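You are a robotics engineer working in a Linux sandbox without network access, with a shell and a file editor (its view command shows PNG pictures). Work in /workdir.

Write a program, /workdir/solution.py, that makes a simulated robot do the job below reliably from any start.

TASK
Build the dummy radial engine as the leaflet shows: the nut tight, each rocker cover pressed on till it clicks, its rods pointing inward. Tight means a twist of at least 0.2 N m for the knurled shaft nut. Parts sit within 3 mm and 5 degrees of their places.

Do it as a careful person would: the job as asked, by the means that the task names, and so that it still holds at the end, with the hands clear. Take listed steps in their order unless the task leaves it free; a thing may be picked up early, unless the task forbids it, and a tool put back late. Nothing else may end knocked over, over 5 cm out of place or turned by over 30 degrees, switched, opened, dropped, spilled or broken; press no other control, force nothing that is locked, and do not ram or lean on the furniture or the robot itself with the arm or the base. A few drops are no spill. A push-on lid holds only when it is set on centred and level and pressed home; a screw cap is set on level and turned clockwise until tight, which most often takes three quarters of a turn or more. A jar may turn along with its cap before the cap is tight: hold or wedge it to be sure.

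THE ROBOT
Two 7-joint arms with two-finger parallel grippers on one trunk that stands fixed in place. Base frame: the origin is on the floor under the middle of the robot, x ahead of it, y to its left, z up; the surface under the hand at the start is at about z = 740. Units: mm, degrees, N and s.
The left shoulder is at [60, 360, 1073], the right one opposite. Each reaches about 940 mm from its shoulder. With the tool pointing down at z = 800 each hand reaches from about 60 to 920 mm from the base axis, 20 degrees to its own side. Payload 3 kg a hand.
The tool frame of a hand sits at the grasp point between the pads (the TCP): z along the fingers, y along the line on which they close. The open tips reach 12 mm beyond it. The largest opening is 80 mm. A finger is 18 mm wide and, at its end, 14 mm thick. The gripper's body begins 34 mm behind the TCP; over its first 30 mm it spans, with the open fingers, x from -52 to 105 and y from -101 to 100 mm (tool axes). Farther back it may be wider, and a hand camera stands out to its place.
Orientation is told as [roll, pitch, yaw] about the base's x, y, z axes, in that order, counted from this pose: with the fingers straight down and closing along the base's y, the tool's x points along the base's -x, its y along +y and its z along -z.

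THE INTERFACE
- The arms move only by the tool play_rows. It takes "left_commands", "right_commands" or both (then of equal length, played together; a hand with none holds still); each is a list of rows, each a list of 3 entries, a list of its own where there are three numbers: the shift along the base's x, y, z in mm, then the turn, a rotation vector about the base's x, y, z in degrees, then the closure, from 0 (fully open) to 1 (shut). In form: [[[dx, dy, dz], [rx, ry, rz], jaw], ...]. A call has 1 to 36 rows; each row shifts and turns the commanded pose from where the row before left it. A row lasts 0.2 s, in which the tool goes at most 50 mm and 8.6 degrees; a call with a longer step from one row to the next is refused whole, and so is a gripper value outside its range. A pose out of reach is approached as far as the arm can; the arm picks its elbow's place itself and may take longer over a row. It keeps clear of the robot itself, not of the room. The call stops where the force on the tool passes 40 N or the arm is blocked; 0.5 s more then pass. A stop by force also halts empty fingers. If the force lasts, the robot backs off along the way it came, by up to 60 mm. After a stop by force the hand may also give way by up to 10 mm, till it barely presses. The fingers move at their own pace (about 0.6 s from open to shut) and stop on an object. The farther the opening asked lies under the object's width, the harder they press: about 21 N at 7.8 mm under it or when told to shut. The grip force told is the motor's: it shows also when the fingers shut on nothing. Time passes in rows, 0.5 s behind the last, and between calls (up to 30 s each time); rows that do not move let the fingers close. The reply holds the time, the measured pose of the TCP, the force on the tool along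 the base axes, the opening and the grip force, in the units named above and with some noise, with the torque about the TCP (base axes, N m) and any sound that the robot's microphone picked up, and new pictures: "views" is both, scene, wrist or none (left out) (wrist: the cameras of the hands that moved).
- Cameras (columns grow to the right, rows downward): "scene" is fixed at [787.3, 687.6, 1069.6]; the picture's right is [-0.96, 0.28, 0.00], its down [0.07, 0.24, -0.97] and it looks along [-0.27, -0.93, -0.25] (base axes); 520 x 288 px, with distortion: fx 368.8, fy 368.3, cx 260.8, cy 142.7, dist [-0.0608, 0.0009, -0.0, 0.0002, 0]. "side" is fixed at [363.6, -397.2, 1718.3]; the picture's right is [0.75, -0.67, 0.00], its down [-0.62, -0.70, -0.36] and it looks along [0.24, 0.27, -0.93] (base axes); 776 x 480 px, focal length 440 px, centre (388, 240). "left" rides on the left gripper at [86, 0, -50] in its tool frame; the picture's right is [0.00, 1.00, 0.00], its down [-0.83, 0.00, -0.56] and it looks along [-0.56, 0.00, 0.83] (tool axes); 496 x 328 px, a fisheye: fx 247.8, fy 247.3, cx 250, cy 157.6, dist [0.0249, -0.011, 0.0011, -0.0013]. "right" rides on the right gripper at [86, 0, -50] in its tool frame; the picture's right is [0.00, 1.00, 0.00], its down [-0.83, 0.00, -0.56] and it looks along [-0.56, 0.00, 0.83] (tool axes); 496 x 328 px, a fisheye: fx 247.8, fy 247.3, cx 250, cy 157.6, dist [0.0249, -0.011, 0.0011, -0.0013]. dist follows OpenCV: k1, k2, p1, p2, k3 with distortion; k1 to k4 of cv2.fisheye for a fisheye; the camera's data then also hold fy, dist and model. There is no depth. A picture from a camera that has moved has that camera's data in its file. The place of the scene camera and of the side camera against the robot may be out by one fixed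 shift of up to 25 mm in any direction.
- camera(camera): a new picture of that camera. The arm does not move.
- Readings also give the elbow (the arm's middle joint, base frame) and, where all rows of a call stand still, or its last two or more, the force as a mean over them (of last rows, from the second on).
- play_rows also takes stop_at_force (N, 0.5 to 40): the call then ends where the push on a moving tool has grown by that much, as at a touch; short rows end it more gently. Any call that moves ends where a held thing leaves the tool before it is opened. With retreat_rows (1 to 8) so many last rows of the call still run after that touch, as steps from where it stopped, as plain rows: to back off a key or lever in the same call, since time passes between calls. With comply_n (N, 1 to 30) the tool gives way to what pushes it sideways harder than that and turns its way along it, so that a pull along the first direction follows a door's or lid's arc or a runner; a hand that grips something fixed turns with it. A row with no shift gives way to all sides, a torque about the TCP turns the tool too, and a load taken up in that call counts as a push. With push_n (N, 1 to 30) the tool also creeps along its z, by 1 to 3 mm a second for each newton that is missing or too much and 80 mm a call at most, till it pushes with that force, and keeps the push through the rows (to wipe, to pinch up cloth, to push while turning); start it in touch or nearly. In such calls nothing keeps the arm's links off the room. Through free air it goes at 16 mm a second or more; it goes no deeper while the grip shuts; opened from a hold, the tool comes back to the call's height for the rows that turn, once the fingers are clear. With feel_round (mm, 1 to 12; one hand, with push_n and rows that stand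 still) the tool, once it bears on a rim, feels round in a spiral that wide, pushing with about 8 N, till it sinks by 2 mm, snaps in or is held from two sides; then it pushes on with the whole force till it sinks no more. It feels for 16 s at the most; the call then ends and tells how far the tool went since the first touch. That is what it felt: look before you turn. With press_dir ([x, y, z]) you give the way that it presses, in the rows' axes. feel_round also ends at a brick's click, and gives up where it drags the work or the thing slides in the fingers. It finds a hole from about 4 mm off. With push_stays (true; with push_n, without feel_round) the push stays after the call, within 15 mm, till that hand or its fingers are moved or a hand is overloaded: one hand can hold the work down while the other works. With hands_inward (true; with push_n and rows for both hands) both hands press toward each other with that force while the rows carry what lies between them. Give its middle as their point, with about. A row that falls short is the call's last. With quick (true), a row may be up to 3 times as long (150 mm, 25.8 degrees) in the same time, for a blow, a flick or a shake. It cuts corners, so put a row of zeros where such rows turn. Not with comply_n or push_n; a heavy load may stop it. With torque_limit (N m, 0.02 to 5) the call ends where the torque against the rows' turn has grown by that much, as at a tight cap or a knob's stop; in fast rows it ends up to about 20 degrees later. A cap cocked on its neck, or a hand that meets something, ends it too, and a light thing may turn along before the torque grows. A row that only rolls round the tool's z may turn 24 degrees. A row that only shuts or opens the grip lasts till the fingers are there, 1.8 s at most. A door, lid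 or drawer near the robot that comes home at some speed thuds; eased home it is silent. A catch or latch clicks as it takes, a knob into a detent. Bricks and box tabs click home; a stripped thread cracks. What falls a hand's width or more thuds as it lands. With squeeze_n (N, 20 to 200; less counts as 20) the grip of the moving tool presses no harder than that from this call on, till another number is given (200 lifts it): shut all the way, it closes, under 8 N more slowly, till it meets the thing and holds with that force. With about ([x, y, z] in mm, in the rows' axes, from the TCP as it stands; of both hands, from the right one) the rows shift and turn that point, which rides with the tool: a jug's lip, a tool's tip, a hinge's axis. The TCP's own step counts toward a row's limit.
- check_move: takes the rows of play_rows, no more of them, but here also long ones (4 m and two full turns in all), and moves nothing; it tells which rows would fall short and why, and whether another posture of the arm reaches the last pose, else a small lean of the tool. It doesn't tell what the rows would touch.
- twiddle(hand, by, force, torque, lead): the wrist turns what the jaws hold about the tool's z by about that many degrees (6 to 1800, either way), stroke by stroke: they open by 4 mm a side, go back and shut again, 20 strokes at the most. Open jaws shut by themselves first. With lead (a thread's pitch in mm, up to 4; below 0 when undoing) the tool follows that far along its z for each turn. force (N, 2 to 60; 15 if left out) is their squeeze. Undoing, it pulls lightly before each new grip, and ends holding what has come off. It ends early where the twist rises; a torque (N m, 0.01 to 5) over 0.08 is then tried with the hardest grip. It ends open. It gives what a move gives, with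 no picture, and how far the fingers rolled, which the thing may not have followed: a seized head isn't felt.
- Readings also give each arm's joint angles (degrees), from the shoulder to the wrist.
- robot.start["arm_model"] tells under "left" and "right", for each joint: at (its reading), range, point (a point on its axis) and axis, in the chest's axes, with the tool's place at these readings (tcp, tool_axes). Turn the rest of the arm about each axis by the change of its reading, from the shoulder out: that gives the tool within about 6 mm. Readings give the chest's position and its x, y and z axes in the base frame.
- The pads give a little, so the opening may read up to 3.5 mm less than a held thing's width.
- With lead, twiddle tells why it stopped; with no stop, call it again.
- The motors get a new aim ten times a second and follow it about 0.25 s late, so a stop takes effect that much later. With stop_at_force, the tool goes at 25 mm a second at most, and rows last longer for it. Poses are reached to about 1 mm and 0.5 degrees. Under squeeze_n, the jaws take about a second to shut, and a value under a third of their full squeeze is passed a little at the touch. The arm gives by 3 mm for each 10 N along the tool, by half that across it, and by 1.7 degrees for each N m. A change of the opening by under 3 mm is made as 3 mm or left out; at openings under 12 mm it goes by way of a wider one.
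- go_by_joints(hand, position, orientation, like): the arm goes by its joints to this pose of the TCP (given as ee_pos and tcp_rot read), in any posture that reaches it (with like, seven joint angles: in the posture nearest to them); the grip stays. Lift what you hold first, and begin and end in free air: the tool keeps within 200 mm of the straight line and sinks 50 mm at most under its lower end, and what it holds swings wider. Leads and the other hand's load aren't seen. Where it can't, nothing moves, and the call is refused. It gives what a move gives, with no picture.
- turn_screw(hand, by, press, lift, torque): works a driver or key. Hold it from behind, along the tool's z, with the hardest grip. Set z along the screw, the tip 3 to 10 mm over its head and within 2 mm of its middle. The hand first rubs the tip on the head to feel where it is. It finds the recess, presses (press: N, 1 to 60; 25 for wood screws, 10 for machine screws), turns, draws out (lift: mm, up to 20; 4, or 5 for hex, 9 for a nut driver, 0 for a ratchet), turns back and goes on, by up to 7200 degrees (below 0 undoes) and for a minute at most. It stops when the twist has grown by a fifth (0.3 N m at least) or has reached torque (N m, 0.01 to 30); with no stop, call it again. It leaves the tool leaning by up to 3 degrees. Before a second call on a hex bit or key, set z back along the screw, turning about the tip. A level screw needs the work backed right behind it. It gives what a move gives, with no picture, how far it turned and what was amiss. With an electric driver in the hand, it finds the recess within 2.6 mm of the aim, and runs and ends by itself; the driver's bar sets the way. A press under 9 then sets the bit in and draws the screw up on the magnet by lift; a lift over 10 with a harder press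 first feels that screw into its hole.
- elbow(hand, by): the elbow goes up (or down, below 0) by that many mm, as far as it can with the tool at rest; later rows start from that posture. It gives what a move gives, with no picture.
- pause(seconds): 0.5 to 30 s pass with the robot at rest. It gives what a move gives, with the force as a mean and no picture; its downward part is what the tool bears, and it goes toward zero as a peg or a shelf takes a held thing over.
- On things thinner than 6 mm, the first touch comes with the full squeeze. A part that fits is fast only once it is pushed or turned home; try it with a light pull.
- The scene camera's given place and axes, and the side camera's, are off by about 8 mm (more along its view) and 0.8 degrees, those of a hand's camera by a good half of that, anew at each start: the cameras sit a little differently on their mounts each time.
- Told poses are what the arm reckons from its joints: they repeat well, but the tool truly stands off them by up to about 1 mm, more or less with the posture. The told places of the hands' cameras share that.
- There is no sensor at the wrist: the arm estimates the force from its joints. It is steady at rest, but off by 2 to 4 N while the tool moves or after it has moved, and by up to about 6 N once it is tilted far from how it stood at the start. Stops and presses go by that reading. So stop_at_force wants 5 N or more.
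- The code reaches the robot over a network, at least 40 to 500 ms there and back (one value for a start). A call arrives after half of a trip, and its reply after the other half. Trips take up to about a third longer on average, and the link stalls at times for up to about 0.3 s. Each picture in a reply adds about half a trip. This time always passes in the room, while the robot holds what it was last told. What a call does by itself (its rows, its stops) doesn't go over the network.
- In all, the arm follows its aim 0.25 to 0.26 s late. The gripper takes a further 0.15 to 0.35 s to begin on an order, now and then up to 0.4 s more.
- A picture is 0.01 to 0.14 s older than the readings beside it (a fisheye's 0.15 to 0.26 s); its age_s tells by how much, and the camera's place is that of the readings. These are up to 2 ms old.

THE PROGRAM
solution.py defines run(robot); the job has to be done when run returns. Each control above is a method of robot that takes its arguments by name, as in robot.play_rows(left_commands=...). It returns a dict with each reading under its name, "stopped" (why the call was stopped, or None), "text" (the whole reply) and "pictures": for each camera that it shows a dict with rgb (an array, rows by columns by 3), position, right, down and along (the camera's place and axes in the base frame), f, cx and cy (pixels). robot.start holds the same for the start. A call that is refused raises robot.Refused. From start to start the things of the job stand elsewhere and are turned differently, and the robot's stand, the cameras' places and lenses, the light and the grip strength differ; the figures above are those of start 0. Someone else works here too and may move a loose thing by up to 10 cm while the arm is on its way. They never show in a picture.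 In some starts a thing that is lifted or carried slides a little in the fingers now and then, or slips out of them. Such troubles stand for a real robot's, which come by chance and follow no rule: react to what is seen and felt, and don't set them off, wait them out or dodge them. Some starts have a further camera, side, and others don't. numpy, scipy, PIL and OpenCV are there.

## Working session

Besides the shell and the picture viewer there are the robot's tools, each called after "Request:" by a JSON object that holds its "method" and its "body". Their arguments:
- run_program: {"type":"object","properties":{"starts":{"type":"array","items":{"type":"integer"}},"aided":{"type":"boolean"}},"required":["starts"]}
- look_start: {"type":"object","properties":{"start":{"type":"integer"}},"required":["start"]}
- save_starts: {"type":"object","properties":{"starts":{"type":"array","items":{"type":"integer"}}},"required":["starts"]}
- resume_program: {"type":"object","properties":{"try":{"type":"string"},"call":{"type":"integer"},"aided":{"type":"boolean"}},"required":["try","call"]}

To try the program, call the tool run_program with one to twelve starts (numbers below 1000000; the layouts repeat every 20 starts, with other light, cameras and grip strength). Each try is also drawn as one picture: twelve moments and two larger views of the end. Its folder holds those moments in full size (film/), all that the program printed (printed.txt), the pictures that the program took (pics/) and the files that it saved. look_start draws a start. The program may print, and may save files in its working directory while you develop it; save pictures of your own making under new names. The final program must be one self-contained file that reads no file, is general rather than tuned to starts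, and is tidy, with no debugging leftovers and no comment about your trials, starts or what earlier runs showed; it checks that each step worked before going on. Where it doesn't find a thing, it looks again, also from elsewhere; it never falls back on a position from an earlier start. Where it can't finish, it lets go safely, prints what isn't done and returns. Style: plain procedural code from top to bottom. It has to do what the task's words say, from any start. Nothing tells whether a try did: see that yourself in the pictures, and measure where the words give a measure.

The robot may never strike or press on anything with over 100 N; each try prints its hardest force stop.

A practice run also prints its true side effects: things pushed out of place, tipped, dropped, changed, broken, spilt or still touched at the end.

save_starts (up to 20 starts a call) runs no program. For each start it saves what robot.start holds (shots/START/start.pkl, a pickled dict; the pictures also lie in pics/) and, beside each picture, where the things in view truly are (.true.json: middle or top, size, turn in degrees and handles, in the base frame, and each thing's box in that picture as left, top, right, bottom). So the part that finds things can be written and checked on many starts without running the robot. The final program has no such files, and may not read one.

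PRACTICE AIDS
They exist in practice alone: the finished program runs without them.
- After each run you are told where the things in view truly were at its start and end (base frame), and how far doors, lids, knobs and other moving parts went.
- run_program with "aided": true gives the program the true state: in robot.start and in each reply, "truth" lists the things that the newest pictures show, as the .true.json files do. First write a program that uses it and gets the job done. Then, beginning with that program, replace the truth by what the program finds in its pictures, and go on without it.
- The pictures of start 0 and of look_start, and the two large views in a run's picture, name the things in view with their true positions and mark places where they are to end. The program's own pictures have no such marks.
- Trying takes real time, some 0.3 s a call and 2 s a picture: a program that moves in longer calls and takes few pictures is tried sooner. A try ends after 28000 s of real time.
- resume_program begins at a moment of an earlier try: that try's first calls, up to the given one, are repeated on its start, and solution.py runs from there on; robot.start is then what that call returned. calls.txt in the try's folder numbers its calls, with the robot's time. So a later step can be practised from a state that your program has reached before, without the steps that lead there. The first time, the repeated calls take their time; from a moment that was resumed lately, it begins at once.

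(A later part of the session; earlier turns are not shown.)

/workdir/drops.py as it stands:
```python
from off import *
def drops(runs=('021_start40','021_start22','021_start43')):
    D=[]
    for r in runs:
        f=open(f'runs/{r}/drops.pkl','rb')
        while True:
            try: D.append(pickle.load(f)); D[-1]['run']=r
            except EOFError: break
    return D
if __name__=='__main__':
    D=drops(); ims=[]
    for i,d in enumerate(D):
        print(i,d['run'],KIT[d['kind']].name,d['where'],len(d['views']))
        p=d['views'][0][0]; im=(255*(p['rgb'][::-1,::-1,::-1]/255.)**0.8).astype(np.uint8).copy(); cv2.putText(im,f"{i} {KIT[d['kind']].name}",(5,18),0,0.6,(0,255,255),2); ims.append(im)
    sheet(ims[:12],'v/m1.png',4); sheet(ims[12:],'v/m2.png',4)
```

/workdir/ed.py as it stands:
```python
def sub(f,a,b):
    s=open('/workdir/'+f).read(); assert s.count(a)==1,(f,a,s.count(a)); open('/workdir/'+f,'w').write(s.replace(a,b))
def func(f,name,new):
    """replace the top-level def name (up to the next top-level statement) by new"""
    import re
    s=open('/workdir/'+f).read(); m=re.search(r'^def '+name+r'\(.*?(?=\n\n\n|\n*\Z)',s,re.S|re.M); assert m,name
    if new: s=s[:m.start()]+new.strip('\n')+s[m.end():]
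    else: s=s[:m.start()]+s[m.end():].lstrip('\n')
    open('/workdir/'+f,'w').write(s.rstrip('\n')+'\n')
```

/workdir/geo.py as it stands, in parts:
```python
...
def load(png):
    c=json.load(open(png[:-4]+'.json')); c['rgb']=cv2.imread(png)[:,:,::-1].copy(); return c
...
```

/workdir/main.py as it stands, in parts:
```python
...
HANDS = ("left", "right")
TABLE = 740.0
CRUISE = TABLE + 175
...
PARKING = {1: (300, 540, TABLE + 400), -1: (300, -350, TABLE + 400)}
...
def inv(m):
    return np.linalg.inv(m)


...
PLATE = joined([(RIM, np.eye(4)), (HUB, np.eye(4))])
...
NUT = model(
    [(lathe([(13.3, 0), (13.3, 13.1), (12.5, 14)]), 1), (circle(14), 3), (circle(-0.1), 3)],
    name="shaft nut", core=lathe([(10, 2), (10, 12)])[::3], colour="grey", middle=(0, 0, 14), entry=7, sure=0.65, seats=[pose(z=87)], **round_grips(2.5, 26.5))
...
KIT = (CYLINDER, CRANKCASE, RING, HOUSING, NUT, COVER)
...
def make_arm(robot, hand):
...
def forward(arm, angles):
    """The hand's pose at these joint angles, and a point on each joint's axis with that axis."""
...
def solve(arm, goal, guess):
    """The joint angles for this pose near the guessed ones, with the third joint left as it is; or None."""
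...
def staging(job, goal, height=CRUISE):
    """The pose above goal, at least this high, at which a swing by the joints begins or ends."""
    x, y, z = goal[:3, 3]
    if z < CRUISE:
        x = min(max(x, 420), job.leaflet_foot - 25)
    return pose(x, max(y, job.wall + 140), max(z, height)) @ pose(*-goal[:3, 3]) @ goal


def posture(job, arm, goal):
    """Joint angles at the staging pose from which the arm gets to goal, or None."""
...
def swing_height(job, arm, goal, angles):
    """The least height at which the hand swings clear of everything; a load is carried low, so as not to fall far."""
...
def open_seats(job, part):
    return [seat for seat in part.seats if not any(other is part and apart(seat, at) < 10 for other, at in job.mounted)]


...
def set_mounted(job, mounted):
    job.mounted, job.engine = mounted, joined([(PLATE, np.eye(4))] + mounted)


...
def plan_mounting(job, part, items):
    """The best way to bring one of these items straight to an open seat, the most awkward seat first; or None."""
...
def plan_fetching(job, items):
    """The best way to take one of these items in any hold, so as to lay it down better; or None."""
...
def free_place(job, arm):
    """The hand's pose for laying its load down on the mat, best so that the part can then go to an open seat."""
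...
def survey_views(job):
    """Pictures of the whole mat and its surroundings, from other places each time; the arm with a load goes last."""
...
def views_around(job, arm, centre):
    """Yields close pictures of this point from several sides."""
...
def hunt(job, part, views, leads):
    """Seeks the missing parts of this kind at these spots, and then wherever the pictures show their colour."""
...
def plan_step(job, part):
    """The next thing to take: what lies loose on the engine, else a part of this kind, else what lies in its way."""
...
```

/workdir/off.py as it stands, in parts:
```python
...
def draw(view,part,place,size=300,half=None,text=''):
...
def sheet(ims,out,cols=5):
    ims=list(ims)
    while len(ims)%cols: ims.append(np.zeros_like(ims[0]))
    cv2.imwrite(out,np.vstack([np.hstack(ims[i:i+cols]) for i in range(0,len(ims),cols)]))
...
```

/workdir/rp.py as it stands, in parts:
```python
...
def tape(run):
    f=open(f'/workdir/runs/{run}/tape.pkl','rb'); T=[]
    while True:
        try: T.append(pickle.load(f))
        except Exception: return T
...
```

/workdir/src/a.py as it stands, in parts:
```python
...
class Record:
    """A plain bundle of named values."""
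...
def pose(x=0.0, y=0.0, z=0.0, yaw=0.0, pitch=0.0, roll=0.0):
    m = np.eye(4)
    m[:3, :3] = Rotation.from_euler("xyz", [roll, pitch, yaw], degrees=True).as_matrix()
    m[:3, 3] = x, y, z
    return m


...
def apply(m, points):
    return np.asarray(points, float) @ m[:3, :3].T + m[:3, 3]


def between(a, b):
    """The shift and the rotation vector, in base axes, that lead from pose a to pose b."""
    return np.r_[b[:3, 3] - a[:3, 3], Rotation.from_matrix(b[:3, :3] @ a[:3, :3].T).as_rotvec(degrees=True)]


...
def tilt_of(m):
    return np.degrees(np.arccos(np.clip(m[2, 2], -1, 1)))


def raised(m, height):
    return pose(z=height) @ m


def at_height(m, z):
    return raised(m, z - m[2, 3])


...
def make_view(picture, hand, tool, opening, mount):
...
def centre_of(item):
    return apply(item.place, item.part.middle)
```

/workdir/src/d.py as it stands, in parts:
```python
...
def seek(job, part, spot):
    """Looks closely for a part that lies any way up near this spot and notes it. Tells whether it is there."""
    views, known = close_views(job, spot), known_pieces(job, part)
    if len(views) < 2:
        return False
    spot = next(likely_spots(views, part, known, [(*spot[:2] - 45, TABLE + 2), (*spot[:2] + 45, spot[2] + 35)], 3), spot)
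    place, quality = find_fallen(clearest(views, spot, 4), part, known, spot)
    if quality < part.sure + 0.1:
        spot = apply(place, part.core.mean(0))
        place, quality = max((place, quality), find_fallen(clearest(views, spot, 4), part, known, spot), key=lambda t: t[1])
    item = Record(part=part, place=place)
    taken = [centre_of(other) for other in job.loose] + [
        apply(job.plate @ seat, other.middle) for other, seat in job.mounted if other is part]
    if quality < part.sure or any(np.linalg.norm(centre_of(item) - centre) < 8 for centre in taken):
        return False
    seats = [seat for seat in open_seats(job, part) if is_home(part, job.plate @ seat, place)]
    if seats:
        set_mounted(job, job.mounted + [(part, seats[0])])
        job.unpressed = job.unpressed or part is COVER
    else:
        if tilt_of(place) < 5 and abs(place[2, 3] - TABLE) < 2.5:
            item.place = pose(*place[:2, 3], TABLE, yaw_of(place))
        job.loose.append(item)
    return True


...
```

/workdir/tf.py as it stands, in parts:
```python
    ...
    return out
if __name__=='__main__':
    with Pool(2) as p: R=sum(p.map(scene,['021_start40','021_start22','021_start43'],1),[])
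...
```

```bash
cd /workdir; export OMP_NUM_THREADS=1 OPENBLAS_NUM_THREADS=1
cat > tplan.py <<'EOF'
from off import *
from multiprocessing import Pool
class R: pass
def newjob(d):
    r=R(); r.start=d['start']
    return Record(arms=[make_arm(r,h) for h in HANDS],mat=d['mat'],wall=d['wall'],leaflet=d['L'],clutter=d['C'],leaflet_foot=d['L'][:,0].min(),plate=d['E'],engine=PLATE,mounted=[],
                  loose=[Record(part=KIT[k],place=p) for k,p in d['K']],failed_grasps=[],begun=False,surveys=0)
def one(s):
    job=newjob(D[s]); t=time.time()
    out=f'{s} n{len(job.loose)} '; worst=99; carry=[]
    def leg(arm,goal):
        for a in job.arms:
            if a is not arm and not a.parked: leg2(a,pose(*PARKING[a.side])); a.parked=True
        leg2(arm,goal); arm.parked=False
    def leg2(arm,goal):
        nonlocal worst
        q=posture(job,arm,goal); h=swing_height(job,arm,goal,q)
        if arm.load: carry.append(h-TABLE)
        elif h>CRUISE: carry.append(-(h-TABLE))
        arm.angles=solve(arm,goal,q); arm.aim=goal
    main.look_past_load=lambda job,arm,goal:goal
    out+=str([len(list(views_around(job,a,job.plate[:3,3]))) for a in job.arms])+str(len(survey_views(job)))
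    for part in KIT:
        out+=' '+part.name[:3]+':'
        for n in range(20):
            if not open_seats(job,part): break
            try: p=plan_step(job,part)
            except Mishap: out+='STUCK'; break
            leg(p.arm,p.start@p.way.grasp); job.loose.remove(p.item)
            p.arm.load=Record(part=p.item.part,way=p.way,held=inv(p.way.grasp)); p.arm.opening=p.way.width
            if p.seat is not None:
                leg(p.arm,job.plate@p.seat@p.way.grasp); p.arm.load=None
                p.arm.aim=raised(p.arm.aim,45)
                set_mounted(job,job.mounted+[(part,pose(z=80) if part is NUT else p.seat)])
                out+=p.arm.hand[0]+str(part.holds.index(p.way))
            else:
                tool=free_place(job,p.arm); p.item.place=at_height(tool@p.arm.load.held,TABLE); leg(p.arm,tool); p.arm.load=None; job.loose.append(p.item)
                out+=f'[{p.arm.hand[0]} c{p.way.cost:.0f} t{tilt_of(p.way.grasp):.0f} {p.start[1,3]-job.wall:.0f}]'
    return out+f' t{time.time()-t:.0f} carry{np.array(carry,int).tolist()}'
D=pickle.load(open('jobs.pkl','rb'))
if __name__=='__main__':
    with Pool(2) as p:
        for o in p.imap(one,range(20)): print(o,flush=True)
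EOF
timeout 570 python3 tplan.py
```

```text
numpy/linalg/_linalg.py:2431: RuntimeWarning: invalid value encountered in det
  r = _umath_linalg.det(a, signature=signature)
multiprocessing.pool.RemoteTraceback: 
"""
Traceback (most recent call last):
  File "/workdir/tplan.py", line 32, in one
    leg(p.arm,job.plate@p.seat@p.way.grasp); p.arm.load=None
    ~~~^^^^^^^^^^^^^^^^^^^^^^^^^^^^^^^^^^^^
  File "/workdir/tplan.py", line 14, in leg
    leg2(arm,goal); arm.parked=False
    ~~~~^^^^^^^^^^
  File "/workdir/tplan.py", line 17, in leg2
    q=posture(job,arm,goal); h=swing_height(job,arm,goal,q)
                               ~~~~~~~~~~~~^^^^^^^^^^^^^^^^
  File "/workdir/main.py", line 816, in swing_height
    first, last = solve(arm, start, arm.angles), solve(arm, stage, angles)
                  ~~~~~^^^^^^^^^^^^^^^^^^^^^^^^
  File "/workdir/main.py", line 705, in solve
    error = between(tool, goal)
  File "/workdir/main.py", line 67, in between
    return np.r_[b[:3, 3] - a[:3, 3], Rotation.from_matrix(b[:3, :3] @ a[:3, :3].T).as_rotvec(degrees=True)]
                                      ~~~~~~~~~~~~~~~~~~~~^^^^^^^^^^^^^^^^^^^^^^^^^
  File "scipy/spatial/transform/_rotation.pyx", line 1159, in scipy.spatial.transform._rotation.Rotation.from_matrix
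numpy.linalg.LinAlgError: SVD did not converge
"""

The above exception was the direct cause of the following exception:

Traceback (most recent call last):
  File "/workdir/tplan.py", line 43, in <module>
    for o in p.imap(one,range(20)): print(o,flush=True)
             ~~~~~~^^^^^^^^^^^^^^^
numpy.linalg.LinAlgError: SVD did not converge
```

```bash
cd /workdir; export OMP_NUM_THREADS=1 OPENBLAS_NUM_THREADS=1
sed -i 's/        arm.angles=solve(arm,goal,q); arm.aim=goal/        a=solve(arm,goal,q); arm.aim=goal\n        if a is None: print("NOSOLVE",s,arm.hand,goal[:3,3],Rotation.from_matrix(goal[:3,:3]).as_euler("xyz",True),q); a=q\n        arm.angles=a/' tplan.py
timeout 570 python3 tplan.py
```

```text
0 n18 [6, 6]8 cyl:r0r0r0r0r0r0r0 cra:[l c2 t10 702]l0 ign:r0 gea:l0 sha:r0 roc:r0r0r2r3r0r5r7 t24 carry[90, 120, 130, 70, 130, 80, 100, 90, 140, 130, 130, 130, 120, 120, 90, 140, 80, 140, 90]
1 n18 [6, 6]8 cyl:l0l0l0l0l0l1l1 cra:l0 ign:r0 gea:l0 sha:l0 roc:r0r0r0r0r3r2[r c10 t10 328]r0 t22 carry[70, 80, 70, 120, 80, 140, 130, 140, 130, 130, 130, 80, 130, 130, 80, 130, 90, 130, 90]
2 n18 [6, 6]8 cyl:r0r0r0r0r0r0r1 cra:l0 ign:r0 gea:l0 sha:r0 roc:r0r0r0r0r0r7[r c4 t20 309]r0 t22 carry[100, 120, 90, 130, 80, 130, 90, 140, 130, 130, 130, 120, 120, 130, 80, 130, 80, 110, 90]
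3 n18 [6, 6]8 cyl:r0r0r0r0r0r0r1 cra:r0 ign:r0 gea:l0 sha:r0 roc:r0r0r0r0r3r6[r c17 t10 50]r0 t22 carry[120, 120, 70, 130, 80, 130, 90, 140, 130, 130, 130, 120, 80, 130, 80, 90, 80, 100, 90]
4 n18 [6, 6]8 cyl:l0l0l0l0l0l1l1 cra:l0 ign:r0 gea:l0 sha:r0 roc:r0r3r0r0r3r4[r c2 t10 308]r0 t25 carry[70, 80, 80, 70, 130, 130, 130, 140, 130, 130, 130, 80, 130, 80, 120, 90, 130, 120, 120]
5 n18 [6, 6]8 cyl:l0l0l0l0l0l0l1 cra:l0 ign:r0 gea:l0 sha:r0 roc:r0r0r0r0r0r3r7 t22 carry[70, 80, 80, 120, 70, 150, 130, 140, 130, 130, 130, 120, 100, 130, 80, 120, 90, 90]
6 n18 [6, 6]8 cyl:l0l0l0l0l0l0l1 cra:l0 ign:r0 gea:l0 sha:r0 roc:r0r0r0r0r0r5r7 t20 carry[70, 80, 70, 120, 80, 150, 130, 140, 130, 130, 130, 120, 80, 150, 80, 130, 110, 100]
7 n18 [6, 6]8 cyl:l0l0l0l0l0l1[l c2 t10 592]l0 cra:l0 ign:r0 gea:r0 sha:r0 roc:r0r0r0r0r3r3[r c4 t20 307]r0 t27 carry[70, 80, 70, 120, 80, 140, 80, 120, 140, 130, 130, 130, 130, 120, 130, 80, 120, 90, 140, 120]
8 n18 [6, 6]8 cyl:r0l0r0r0r0r0r1 cra:l0 ign:l0 gea:l0 sha:[r c4 t20 45]r0 roc:r0r0r0r0r2r6r6 t23 carry[120, 70, 130, 70, 130, 80, 100, 140, 130, -205, 200, 100, 130, 120, 130, 80, 130, 90, 120, 120]
9 n18 [6, 6]8 cyl:r0r0r0r0r0r0[l c2 t10 601]l0 cra:l0 ign:r0 gea:r0 sha:r0 roc:r0r0r0r2r5r6[r c19 t20 49]r0 t24 carry[120, 70, 70, 120, 80, 130, 70, 120, 140, 130, 130, 130, 130, 80, 130, 110, 140, 80, 150, 100]
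10 n18 [6, 6]8 cyl:r0r0r0r0r1r1l1 cra:l0 ign:r0 gea:l0 sha:r0 roc:r0r0r2r2r6r0[r c4 t20 316]r0 t20 carry[80, 90, 130, 70, 130, 90, 130, 140, 130, 130, 130, 80, 130, 90, 140, 80, 80, 90, 90]
11 n18 [6, 6]8 cyl:l0l0l0l0l0r1r1 cra:r0 ign:r0 gea:r0 sha:r0 roc:r2r0r0r3r3r6[r c4 t20 89]r0 t23 carry[70, 70, 80, 120, 130, 130, 130, 140, 130, 130, 130, 130, 120, 80, 90, 140, 80, 100, 130]
12 n18 [6, 6]8 cyl:r0r0r0r0r0[l c0 t0 676]l0l1 cra:l0 ign:r0 gea:r0 sha:r0 roc:r0r0r0r2r3r2r2 t20 carry[80, 80, 70, 120, 80, 70, 150, 80, 180, 130, 130, 130, 130, 80, 130, 100, 120, 90, 100]
13 n18 [6, 6]8 cyl:r0r0r0r0r0r0r1 cra:l0 ign:r0 gea:r0 sha:r0 roc:r0r0r2r2r5r6[r c4 t20 308]r0 t26 carry[120, 120, 80, 120, 80, 130, 130, 140, 130, 130, 130, 130, 90, 170, 110, 140, 80, 130, 120]
14 n18 [6, 6]8 cyl:l0l0l0l0l0l1l1 cra:l0 ign:r0 gea:r0 sha:r0 roc:r2r0r0r0l6[r c2 t10 311]r0[r c8 t0 80]r0 t27 carry[70, 80, 80, 120, 130, 150, 130, 140, 130, 130, 130, 130, 120, 80, 80, 150, 130, 120, 90, 140]
15 n18 [6, 6]8 cyl:l0l0l0l0l1[l c0 t0 727]r0l0 cra:l0 ign:r0 gea:r0 sha:r0 roc:r0r0r2r0r3r2[r c2 t10 318]r0 t28 carry[70, 80, 70, 120, 130, 70, 130, 130, 140, 130, 130, 130, 120, 80, 140, 80, 140, 110, 100, 130]
16 n18 [6, 6]8 cyl:l0l0l0l0l1r1[l c2 t10 604]r0 cra:r0 ign:r0 gea:r0 sha:r0 roc:r3r0r0r3r0r7r6 t23 carry[70, 80, 80, 120, 130, 130, 80, 120, 140, 130, 130, 130, 130, 80, 80, 130, 80, 130, 120]
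17 n18 [6, 6]8 cyl:l0l0l0l0r0r1r1 cra:r0 ign:r0 gea:l0 sha:r0 roc:r0r0r0r2r6[r c4 t20 307]r0[r c8 t0 74]r0 t24 carry[80, 80, 120, 70, 130, 80, 130, 140, 140, 130, 130, 80, 130, 80, 130, 80, 100, 90, 110, 90]
18 n18 [6, 6]8 cyl:l0l0l0l1l0[l c0 t0 652]r0r1 cra:r0 ign:r0 gea:l0 sha:r0 roc:r0r0l0r0r5r7r6 t22 carry[70, 80, 70, 80, 130, 70, 150, 130, 140, 130, 130, 130, 120, 80, 120, 80, 150, 80, 130]
19 n18 [6, 6]8 cyl:r0r0r0r0r0r0r1 cra:r0 ign:r0 gea:l0 sha:r0 roc:r0r0r0r0r0l6[r c4 t20 303]r0 t24 carry[80, 80, 130, 70, 130, 80, 130, 150, 150, 130, 130, 110, 130, 80, 120, 80, 90, 140, 100]
NOSOLVE 1 right [ 555.11 -278.44  755.71] [  0.    12.   177.42] [   9.2     3.54    0.    144.74   -7.05   20.11 -161.84]
NOSOLVE 9 right [ 518.6  -538.77  759.95] [  0.   -20.   -86.71] [ 42.54   1.8  -50.   144.27 -32.86  35.29 106.5 ]
NOSOLVE 17 right [ 406.45 -461.71  757.6 ] [  0.     0.   -94.56] [ 16.79 -16.68 -25.   162.16 -12.62  33.67  97.82]
```

```bash
cd /workdir; export OMP_NUM_THREADS=1 OPENBLAS_NUM_THREADS=1
cat > tmp1.py <<'EOF'
from tplan import *
for s,g,q in ((1,pose(555.11,-278.44,755.71,177.42,12),[9.2,3.54,0,144.74,-7.05,20.11,-161.84]),(9,pose(518.6,-538.77,759.95,-86.71,-20),[42.54,1.8,-50,144.27,-32.86,35.29,106.5]),(17,pose(406.45,-461.71,757.6,-94.56),[16.79,-16.68,-25,162.16,-12.62,33.67,97.82])):
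    job=newjob(D[s]); arm=job.arms[1]; print(arm.limits)
    a=np.array(q,float); free=[0,1,3,4,5,6]
    for _ in range(14):
        tool,pivots,axes=forward(arm,a); e=between(tool,g)
        rates=np.hstack([np.radians(np.cross(axes,tool[:3,3]-pivots)),axes])[free].T
        st=np.linalg.lstsq(rates,e,rcond=None)[0]; print(a,e,np.abs(st).max())
        a[free]+=st*min(1,35/np.abs(st).max())
    st=staging(job,g); a=np.array(q)
    for t in np.linspace(0,1,9):
        h=st.copy(); h[:3,3]=st[:3,3]*(1-t)+g[:3,3]*t; a=solve(arm,h,a); print('  ',a)
        if a is None: break
EOF
python3 tmp1.py
```

```text
[[-164.  -99. -164.    6. -164.  -33. -209.]
 [ 164.   99.  164.  174.  164.  179.  119.]]
[   9.2     3.54    0.    144.74   -7.05   20.11 -161.84] [   0.04   -0.05 -159.28   -0.01   -0.     -0.  ] 24.751565480163805
[   7.66   26.42    0.    146.7   -14.53   -4.64 -155.27] [36.11 -6.64 -6.63 -3.17 -0.87 -0.45] 79.71552122356745
[  14.67   27.43    0.    145.77   20.47   -4.34 -183.39] [35.08 -1.44 -1.39 -1.78 -1.09 -0.26] 128.26765947173865
[  21.31   28.84    0.    141.61   55.47   -2.39 -211.87] [ 39.96 -10.54   1.91  -2.61  -1.12  -0.4 ] 47.614080833199374
[  15.7    29.38    0.    143.3    20.47   -4.65 -182.43] [ 22.94 -13.22   3.23  -2.08  -0.3   -0.36] 110.3553620173498
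[  21.81   30.28    0.    139.62   55.47   -2.48 -211.44] [ 30.17 -18.49   5.2   -2.84  -0.55  -0.48] 47.724941609099176
[  15.94   29.78    0.    142.81   20.47   -4.66 -182.21] [ 20.89 -15.86   4.37  -2.14  -0.21  -0.38] 110.27660265878058
[  21.94   30.55    0.    139.29   55.47   -2.48 -211.32] [ 28.77 -20.19   5.99  -2.89  -0.49  -0.5 ] 47.62206901182078
[  15.99   29.85    0.    142.72   20.47   -4.66 -182.16] [ 20.55 -16.37   4.61  -2.16  -0.2   -0.39] 110.43599494756917
[  21.97   30.6     0.    139.23   55.47   -2.48 -211.3 ] [ 28.55 -20.52   6.16  -2.89  -0.48  -0.5 ] 47.59777858964732
[  16.     29.87    0.    142.71   20.47   -4.66 -182.16] [ 20.5  -16.46   4.66  -2.16  -0.2   -0.39] 110.46996604488653
[  21.97   30.61    0.    139.22   55.47   -2.48 -211.29] [ 28.52 -20.58   6.19  -2.9   -0.48  -0.5 ] 47.59317746347692
[  16.     29.87    0.    142.71   20.47   -4.66 -182.15] [ 20.49 -16.47   4.67  -2.16  -0.2   -0.39] 110.47575205594246
[  21.97   30.61    0.    139.22   55.47   -2.48 -211.29] [ 28.52 -20.59   6.19  -2.9   -0.48  -0.5 ] 47.592353090525464
   [   9.2     3.54    0.    144.74   -7.05   20.11 -161.84]
   [   8.97    6.48    0.    144.87   -8.16   17.05 -160.88]
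   [   8.69    9.56    0.    144.8    -9.61   14.06 -159.64]
   [   8.29   12.76    0.    144.49  -11.65   11.18 -157.92]
   [   7.72   16.08    0.    143.92  -14.63    8.46 -155.43]
   [   6.87   19.51    0.    143.02  -19.2     5.96 -151.63]
   [   5.6    23.06    0.    141.63  -26.36    3.83 -145.68]
   [   3.92   26.75    0.    139.5   -36.58    2.27 -137.08]
   [   2.25   30.56    0.    136.59  -48.29    1.35 -126.98]
[[-164.  -99. -164.    6. -164.  -33. -209.]
 [ 164.   99.  164.  174.  164.  179.  119.]]
[ 42.54   1.8  -50.   144.27 -32.86  35.29 106.5 ] [   0.04  -88.72 -155.03    0.     -0.01    0.  ] 37.633951785329096
[ 30.3   33.72 -50.   147.81 -15.53   0.29  90.41] [ 42.81  38.6  -31.46   6.5    1.55   0.47] 451.68076373082084
[ 23.52  30.48 -50.   145.32 -50.53   2.29 117.96] [ 50.94  43.74 -32.92   7.36   1.82   0.39] 104.1418350730687
[ 30.12  35.11 -50.   147.8  -15.53  -1.49  90.67] [ 43.08  41.76 -28.03   7.1    2.08   0.1 ] 210.5851752866861
[ 23.66  32.17 -50.   144.62 -50.53   1.2  118.6 ] [ 48.    44.7  -28.24   7.68   2.01   0.08] 118.85725749204062
[ 29.98  35.9  -50.   147.74 -15.53  -2.17  90.73] [ 44.01  44.11 -25.83   7.47   2.09  -0.06] 171.52630812965032
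[ 23.69  32.92 -50.   144.28 -50.53   0.91 118.79] [ 47.24  45.9  -26.1    7.94   1.92  -0.05] 123.82302677259958
[ 29.93  36.36 -50.   147.61 -15.53  -2.36  90.76] [ 44.25  45.51 -24.61   7.71   1.99  -0.14] 161.11439851262207
[ 23.7   33.29 -50.   144.08 -50.53   0.87 118.86] [ 46.82  46.75 -25.14   8.13   1.82  -0.12] 124.94378246939742
[ 29.92  36.62 -50.   147.49 -15.53  -2.4   90.79] [ 44.11  46.27 -24.02   7.86   1.92  -0.19] 158.37228961548772
[ 23.71  33.47 -50.   143.96 -50.53   0.88 118.89] [ 46.5   47.26 -24.73   8.24   1.76  -0.15] 124.99395460097102
[ 29.92  36.75 -50.   147.41 -15.53  -2.4   90.8 ] [ 43.89  46.67 -23.75   7.95   1.88  -0.22] 157.79696467770114
[ 23.72  33.56 -50.   143.89 -50.53   0.89 118.9 ] [ 46.25  47.56 -24.56   8.31   1.73  -0.18] 124.85296892278765
[ 29.92  36.82 -50.   147.35 -15.53  -2.39  90.8 ] [ 43.69  46.88 -23.63   8.     1.86  -0.24] 157.7758555446716
   [ 42.54   1.8  -50.   144.27 -32.86  35.29 106.5 ]
   [ 41.04   6.23 -50.   144.65 -30.09  30.59 104.06]
   [ 39.89  10.97 -50.   144.85 -26.16  25.95 100.85]
   [ 39.24  16.07 -50.   144.88 -20.28  21.43  96.26]
   [ 39.44  21.72 -50.   144.72 -10.67  17.19  88.92]
   [ 41.43  28.69 -50.   143.97   7.5   13.94  75.15]
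   [ 44.67  37.55 -50.   141.05  33.84  14.27  55.2 ]
   [ 45.95  45.41 -50.   137.42  51.96  16.63  41.59]
   [ 46.02  52.02 -50.   134.06  63.78  19.28  32.96]
[[-164.  -99. -164.    6. -164.  -33. -209.]
 [ 164.   99.  164.  174.  164.  179.  119.]]
[ 16.79 -16.68 -25.   162.16 -12.62  33.67  97.82] [ -13.56  -65.78 -157.42   -0.01    0.     -0.  ] 34.537253357760775
[  5.77  12.24 -25.   168.75  -2.61  -0.87  79.26] [ 53.81  21.24 -20.88   5.15  -0.66   0.79] 433.3287689455313
[ -3.78  12.07 -25.   167.74 -37.61  -0.51 104.67] [ 61.81  19.11 -19.37   5.    -0.74   0.73] 178.42981427653456
[  5.5   13.18 -25.   169.79  -2.61  -2.74  78.86] [ 62.97  21.47 -16.26   5.43  -0.81   0.58] 158.32614498362858
[ -3.65  13.82 -25.   167.33 -37.61  -1.6  104.64] [ 62.98  18.97 -13.16   4.9   -1.05   0.43] 289.0919597416576
[  5.16  14.05 -25.   170.23  -2.61  -3.63  78.36] [ 69.51  22.96 -12.36   5.61  -1.29   0.35] 116.53923412161807
[ -3.64  14.81 -25.   166.89 -37.61  -1.77 104.5 ] [63.46 20.48 -9.6   5.02 -1.47  0.2 ] 335.63867761286406
[  5.04  14.85 -25.   170.01  -2.61  -3.83  78.09] [71.2  24.8  -9.53  5.81 -1.71  0.15] 106.95426352555599
[ -3.59  15.37 -25.   166.48 -37.61  -1.68 104.44] [62.91 21.95 -7.73  5.19 -1.76  0.04] 326.9458146133156
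[  5.05  15.4  -25.   169.63  -2.61  -3.76  78.  ] [70.52 26.13 -7.91  5.96 -1.96  0.  ] 106.26774010413605
[ -3.53  15.66 -25.   166.21 -37.61  -1.58 104.43] [62.2  22.88 -6.81  5.31 -1.91 -0.05] 314.1529207329893
[  5.09  15.7  -25.   169.36  -2.61  -3.69  77.98] [69.58 26.9  -7.09  6.06 -2.07 -0.08] 107.0020087655152
[ -3.49  15.83 -25.   166.04 -37.61  -1.53 104.43] [61.63 23.39 -6.35  5.39 -1.97 -0.11] 306.83403722083705
[  5.12  15.87 -25.   169.19  -2.61  -3.65  77.98] [68.89 27.32 -6.67  6.12 -2.12 -0.13] 107.54641081573735
   [ 16.79 -16.68 -25.   162.16 -12.62  33.67  97.82]
   [ 15.53 -12.89 -25.   162.85 -11.1   29.32  95.34]
   [ 14.56  -8.77 -25.   163.28  -8.8   24.93  92.36]
   [ 14.02  -4.35 -25.   163.42  -5.23  20.59  88.53]
   [ 14.13   0.36 -25.   163.25   0.53  16.42  83.17]
   [ 15.36   5.4  -25.   162.59  10.45  12.71  74.8 ]
   [ 18.16  11.   -25.   160.84  27.19  10.24  61.29]
   [ 20.91  17.07 -25.   157.62  46.44   9.85  45.41]
   [ 22.22  22.93 -25.   153.94  61.97  10.73  31.99]
```

```bash
cd /workdir; grep -n "def solve" -A62 src_021/b.py
```

```text
40:def solve(arm, goal, swing):
41-    """The joint angles for this pose with the third joint at swing, or None."""
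42-    reach = goal[:2, 3] - arm.pivots[0, :2]
43-    heading = -arm.side * np.degrees(np.arctan2(reach[1], reach[0]))
44-    angles = np.array([heading - swing, 20, swing, 125, 0, 35, (heading + arm.side * yaw_of(goal) + 225) % 360 - 225])
45-    free = [0, 1, 3, 4, 5, 6]
46-    for _ in range(12):
47-        tool, pivots, axes = forward(arm, angles)
48-        error = between(tool, goal)
49-        if np.abs(error).max() < 0.5:
50-            return angles
51-        rates = np.hstack([np.radians(np.cross(axes, tool[:3, 3] - pivots)), axes])[free].T
52-        step = np.linalg.lstsq(rates, error, rcond=None)[0]
53-        angles[free] += step * min(1, 35 / np.abs(step).max())
54-    return None
55-
56-
57-def comfortable(job, arm, angles):
58-    """Whether this posture keeps off the joints' limits, the wall, the bench and the other arm's parking place."""
59-    if angles is None or (np.minimum(angles - arm.limits[0], arm.limits[1] - angles) < [10, 10, 10, 5, 10, 10, 10]).any():
60-        return False
61-    _, pivots, axes = forward(arm, angles)
62-    elbow_reach = 111 * abs(axes[3, 1]) + 60 * np.sqrt(1 - min(axes[3, 1] ** 2, 1))
63-    limb = np.linspace(pivots[3], pivots[5:], 6).reshape(-1, 3)
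64-    other = np.add(PARKING[-arm.side], np.linspace(0, (0, 0, 280), 6))
65-    return (angles[3] > 40 and min(pivots[3, 1] - elbow_reach, pivots[5, 1] - 60) > job.wall + 10
66-            and pivots[5, 2] > TABLE + 160 and np.linalg.norm(limb[:, None] - other, axis=-1).min() > 200)
67-
68-
69-def staging(job, goal):
70-    """The pose above goal at which the hand may turn any way without meeting anything."""
71-    x, y, z = goal[:3, 3]
72-    if z < CRUISE:
73-        x = min(max(x, 420), job.leaflet_foot - 25)
74-    return pose(x, max(y, job.wall + 140), max(z, CRUISE)) @ pose(*-goal[:3, 3]) @ goal
75-
76-
77-def posture(job, arm, goal):
78-    """Joint angles at the staging pose from which the arm gets to goal, or None."""
79-    stage = staging(job, goal)
80-    if np.hypot(*(goal[:2, 3] - arm.pivots[0, :2])) > 850 or any(np.abs(between(stage, at)).max() < 15 for at in arm.barred):
81-        return None
82-    for swing in (0, 25, -25, 50, -50):
83-        angles = solve(arm, goal, swing)
84-        if angles is None:
85-            return None
86-        staged = solve(arm, stage, swing) if comfortable(job, arm, angles) else None
87-        if comfortable(job, arm, staged) and abs(staged[6] - angles[6]) < 90:
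88-            return staged
89-    return None
90-
91-
92-def rows_through(arm, goals, pace, turn_pace=8.0):
93-    rows = []
94-    for goal in goals:
95-        step = between(arm.aim, goal)
96-        count = int(max(np.linalg.norm(step[:3]) / pace, np.linalg.norm(step[3:]) / turn_pace)) + 1
97-        rows += [[(step[:3] / count).tolist(), (step[3:] / count).tolist(), arm.jaw]] * count
98-        arm.aim = goal
99-    return rows
100-
101-
102-def play(arm, rows, views="none", **options):
```

```bash
cd /workdir; export OMP_NUM_THREADS=1 OPENBLAS_NUM_THREADS=1
cat > tf.py <<'EOF'
from drops import *
import itertools
from multiprocessing import Pool
class R: pass
def jobof(d,extra=()):
    r=R(); r.start=pickle.load(open(f"runs/{d['run']}/tape.pkl",'rb'))[2]
    job=Record(arms=[make_arm(r,h) for h in HANDS],mat=d['mat'],wall=d['wall'],leaflet=d['leaflet'],clutter=d['clutter'],leaflet_foot=d['leaflet'][:,0].min(),plate=d['plate'],
               loose=[Record(part=KIT[k],place=p) for k,p in d['loose']]+list(extra),failed_grasps=[],begun=True,surveys=0,unpressed=False)
    set_mounted(job,[(KIT[k],s) for k,s in d['mounted']]); return job
def scene(run):
    cv2.setNumThreads(1)
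    D=drops(); extra=[]; out=[]
    for i,d in enumerate(D):
        if d['run']!=run: continue
        t=time.time(); V=[make_view(*r) for r in d['views']]; part=KIT[d['kind']]; job=jobof(d,extra)
        main.close_views=lambda job,spot:V
        log=[]; ff=find_fallen
        def spy(views,part,known,spot):
            r=ff(views,part,known,spot); log.append((r,views)); return r
        main.find_fallen=spy
        n=len(job.loose); m=len(job.mounted); miss=main.missing
        main.missing=lambda job,part: len(job.loose)==n and len(job.mounted)==m
        c=d['centre']; job.mat=np.array([(max(c[0]-150,d['mat'][0,0]),0),(c[0]+10,c[1]-10)]); job.wall=c[1]-220
        hunt(job,part,V,[])
        if not log: print(i,part.name,'none'); continue
        (p,q),W=max(log[-2:],key=lambda t:t[0][1]) if len(job.loose)+len(job.mounted)>n+m else max(log,key=lambda t:t[0][1])
        print(i,part.name,'loose' if len(job.loose)>n else 'home' if len(job.mounted)>m else 'LOST',[round(float(l[0][1]),2) for l in log],'tilt %.0f low %.1f'%(tilt_of(p),apply(p,part.point)[:,2].min()-TABLE),'t %.0f'%(time.time()-t),flush=True)
        if len(job.loose)>n: extra.append(job.loose[-1]); p=job.loose[-1].place
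        out.append((i,p,q if len(job.loose)>n else 0,[draw(v,part,p,190,text=f'{i} {q:.2f}') for v in W[:2]]))
    return out
if __name__=='__main__':
    with Pool(2) as p: R=sum(p.map(scene,['021_start40','021_start22','021_start43'],1),[])
    sheet(sum([r[3] for r in R],[]),'v/m1.png',10); pickle.dump([r[:3] for r in R],open('fallen.pkl','wb'))
EOF
timeout 575 python3 tf.py
```

```text
11 shaft nut none
12 rocker cover loose [0.81] tilt 152 low 20.8 t 16
0 cylinder loose [0.63] tilt 0 low 19.4 t 21
13 rocker cover loose [0.84] tilt 1 low -0.1 t 16
1 cylinder loose [0.68] tilt 0 low -0.2 t 21
2 cylinder loose [0.56] tilt 1 low -0.6 t 21
14 rocker cover loose [0.47, 0.68] tilt 2 low -0.6 t 32
15 rocker cover loose [0.86] tilt 2 low 18.9 t 16
3 cylinder loose [0.39, 0.64] tilt 1 low 27.5 t 40
4 gear housing loose [0.94] tilt 1 low 0.2 t 3
5 ignition ring loose [0.92] tilt 16 low -0.8 t 3
16 rocker cover loose [0.68, 0.69] tilt 3 low -1.1 t 30
6 shaft nut loose [0.84] tilt 0 low 0.1 t 3
7 crankcase front none
8 rocker cover LOST [0.89] tilt 43 low 2.1 t 16
17 cylinder loose [0.65] tilt 131 low -0.1 t 20
18 cylinder loose [0.73] tilt 140 low -0.3 t 19
9 rocker cover loose [0.78, 0.95] tilt 2 low -0.2 t 30
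19 cylinder loose [0.62] tilt 1 low -0.9 t 18
20 crankcase front loose [0.76] tilt 3 low -0.2 t 4
21 gear housing loose [0.92] tilt 13 low 2.9 t 3
22 shaft nut loose [0.74, 0.72] tilt 92 low -0.0 t 5
23 ignition ring loose [0.9] tilt 0 low -0.4 t 3
10 rocker cover loose [0.79, 0.79] tilt 89 low 0.7 t 28
24 rocker cover loose [0.77] tilt 177 low -0.8 t 14
25 rocker cover loose [0.91] tilt 1 low -0.3 t 14
```

View /workdir/v/m1.png

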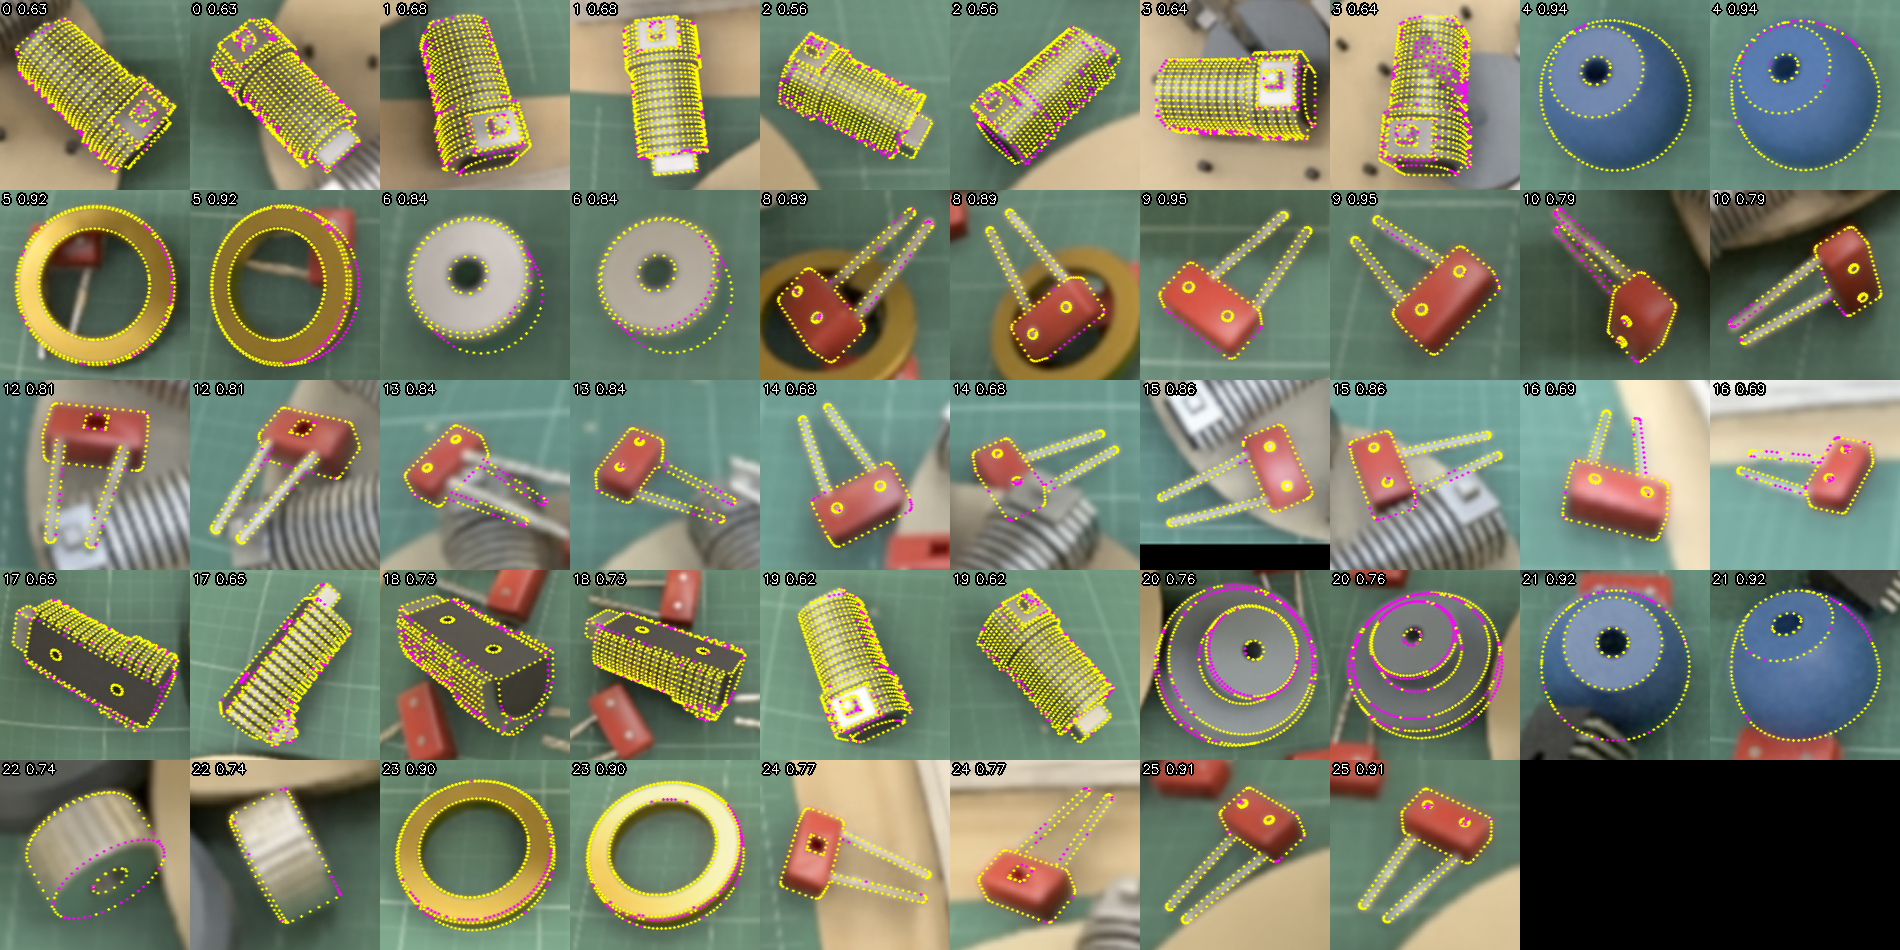

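```bash
cd /workdir; export OMP_NUM_THREADS=1 OPENBLAS_NUM_THREADS=1
python3 - <<'EOF'
from ed import *
sub('src/d.py','''    taken = [centre_of(other) for other in job.loose] + [''','''    taken = [centre_of(other) for other in job.loose if other.part is part or part is NUT] + [''')
EOF
cat > tmp1.py <<'EOF'
from tf import *
D=drops(); d=D[11]
ims=[(255*(p[0]['rgb'][::-1,::-1,::-1]/255.)**0.8).astype(np.uint8).copy() for p in d['views']]
sheet(ims,'v/m2.png',3)
for i,p,q in pickle.load(open('fallen.pkl','rb')):
    d=D[i]; part=KIT[d['kind']]; it=Record(part=part,place=p); job=jobof(d,[it]); t=time.time()
    plan=plan_mounting(job,part,[it]) or plan_fetching(job,[it])
    e=lambda m:Rotation.from_matrix(m[:3,:3]).as_euler('xyz',True).round()
    s=f'{i} {part.name} {centre_of(it).round()} {e(p)} tilt {tilt_of(p):.0f} r {np.hypot(*(centre_of(it)-job.plate[:3,3])[:2]):.0f}: '
    if not plan: print(s,'NONE'); continue
    if plan.seat is not None: print(s,'direct'); continue
    job.loose.remove(it); arm=plan.arm; arm.load=Record(part=part,way=plan.way,held=inv(plan.way.grasp))
    tool=free_place(job,arm); pl=tool@arm.load.held
    print(s,arm.hand,'w',plan.way.width,e(plan.start@plan.way.grasp),'cost %.0f'%plan.way.cost,'-> at',tool[:3,3].round(),e(tool),'tilt %.0f fall %.0f'%(tilt_of(pl),apply(pl,part.cloud)[:,2].min()-TABLE),'t %.0f'%(time.time()-t),flush=True)
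EOF
timeout 570 python3 tmp1.py
```

```text
0 cylinder [ 635. -219.  774.] [  -0.   -0. -136.] tilt 0 r 88:  NONE
1 cylinder [739. -45. 754.] [0. 0. 8.] tilt 0 r 141:  NONE
2 cylinder [540. -17. 754.] [   0.    0. -124.] tilt 0 r 145:  direct
3 cylinder [ 609. -126.  782.] [  0.   0. -85.] tilt 1 r 20:  right w 58 [   0.   40. -175.] cost 8 -> at [478.  21. 765.] [ 0. 40.  0.] tilt 1 fall 0 t 1
4 gear housing [463. 173. 752.] [0. 0. 0.] tilt 0 r 347:  direct
5 ignition ring [ 606. -345.  753.] [ 10. -13.   1.] tilt 16 r 215:  right w 59 [ 0.  0. 32.] cost 1 -> at [478.  21. 756.] [ 0. 16.  0.] tilt 1 fall 0 t 1
6 shaft nut [ 546. -367.  754.] [ 0.  0. -0.] tilt 0 r 250:  direct
8 rocker cover [ 603. -345.  757.] [ 34.  28. -50.] tilt 43 r 215:  right w 34 [ 0. 20. 65.] cost 28 -> at [478.  21. 762.] [ 0. 48.  0.] tilt 16 fall 1 t 1
9 rocker cover [ 508. -203.  747.] [  0.   0. -37.] tilt 0 r 141:  direct
10 rocker cover [ 691. -245.  756.] [89.  1. 40.] tilt 89 r 130:  right w 34 [  0. -20. 130.] cost 10 -> at [478.  21. 764.] [ 0. 50.  0.] tilt 19 fall 3 t 1
12 rocker cover [554. -78. 768.] [-180.   28.   85.] tilt 152 r 79:  NONE
13 rocker cover [ 504. -149.  747.] [   0.    0. -118.] tilt 0 r 144:  direct
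14 rocker cover [518. -53. 747.] [  0.   0. -59.] tilt 0 r 118:  right w 34 [ -0. -10. -29.] cost 17 -> at [474.  65. 759.] [  0. -10.   0.] tilt 0 fall 0 t 2
15 rocker cover [ 700. -125.  766.] [ -2.   0. 111.] tilt 2 r 80:  NONE
16 rocker cover [772.  60. 747.] [   0.    0. -106.] tilt 0 r 199:  direct
17 cylinder [ 472. -135.  753.] [-131.   -5.  -29.] tilt 131 r 136:  NONE
18 cylinder [ 455. -284.  752.] [141.  -5. -23.] tilt 140 r 215:  right w 65.7 [ -0. -20.  67.] cost 51 -> at [424. -54. 788.] [ 0. 76. 45.] tilt 45 fall 32 t 2
19 cylinder [547.  40. 754.] [   0.    0. -150.] tilt 0 r 183:  direct
20 crankcase front [ 583. -269.  768.] [ 0.  0. -0.] tilt 0 r 138:  direct
21 gear housing [ 502. -299.  760.] [ -1. -13.   0.] tilt 13 r 198:  right w 44 [ 0.  0. -0.] cost 0 -> at [449.  21. 755.] [ 0. 12.  0.] tilt 1 fall 1 t 2
22 shaft nut [ 619. -249.  753.] [ 94. -69. -62.] tilt 92 r 116:  NONE
23 ignition ring [653. 110. 746.] [0. 0. 0.] tilt 0 r 247:  direct
24 rocker cover [738. -92. 745.] [-180.    2.  156.] tilt 177 r 136:  right w 34 [0. 0. 6.] cost 117 -> at [449.  21. 788.] [ 0. 76.  0.] tilt 106 fall 8 t 3
25 rocker cover [ 489. -204.  747.] [  0.   0. 147.] tilt 0 r 139:  direct
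```

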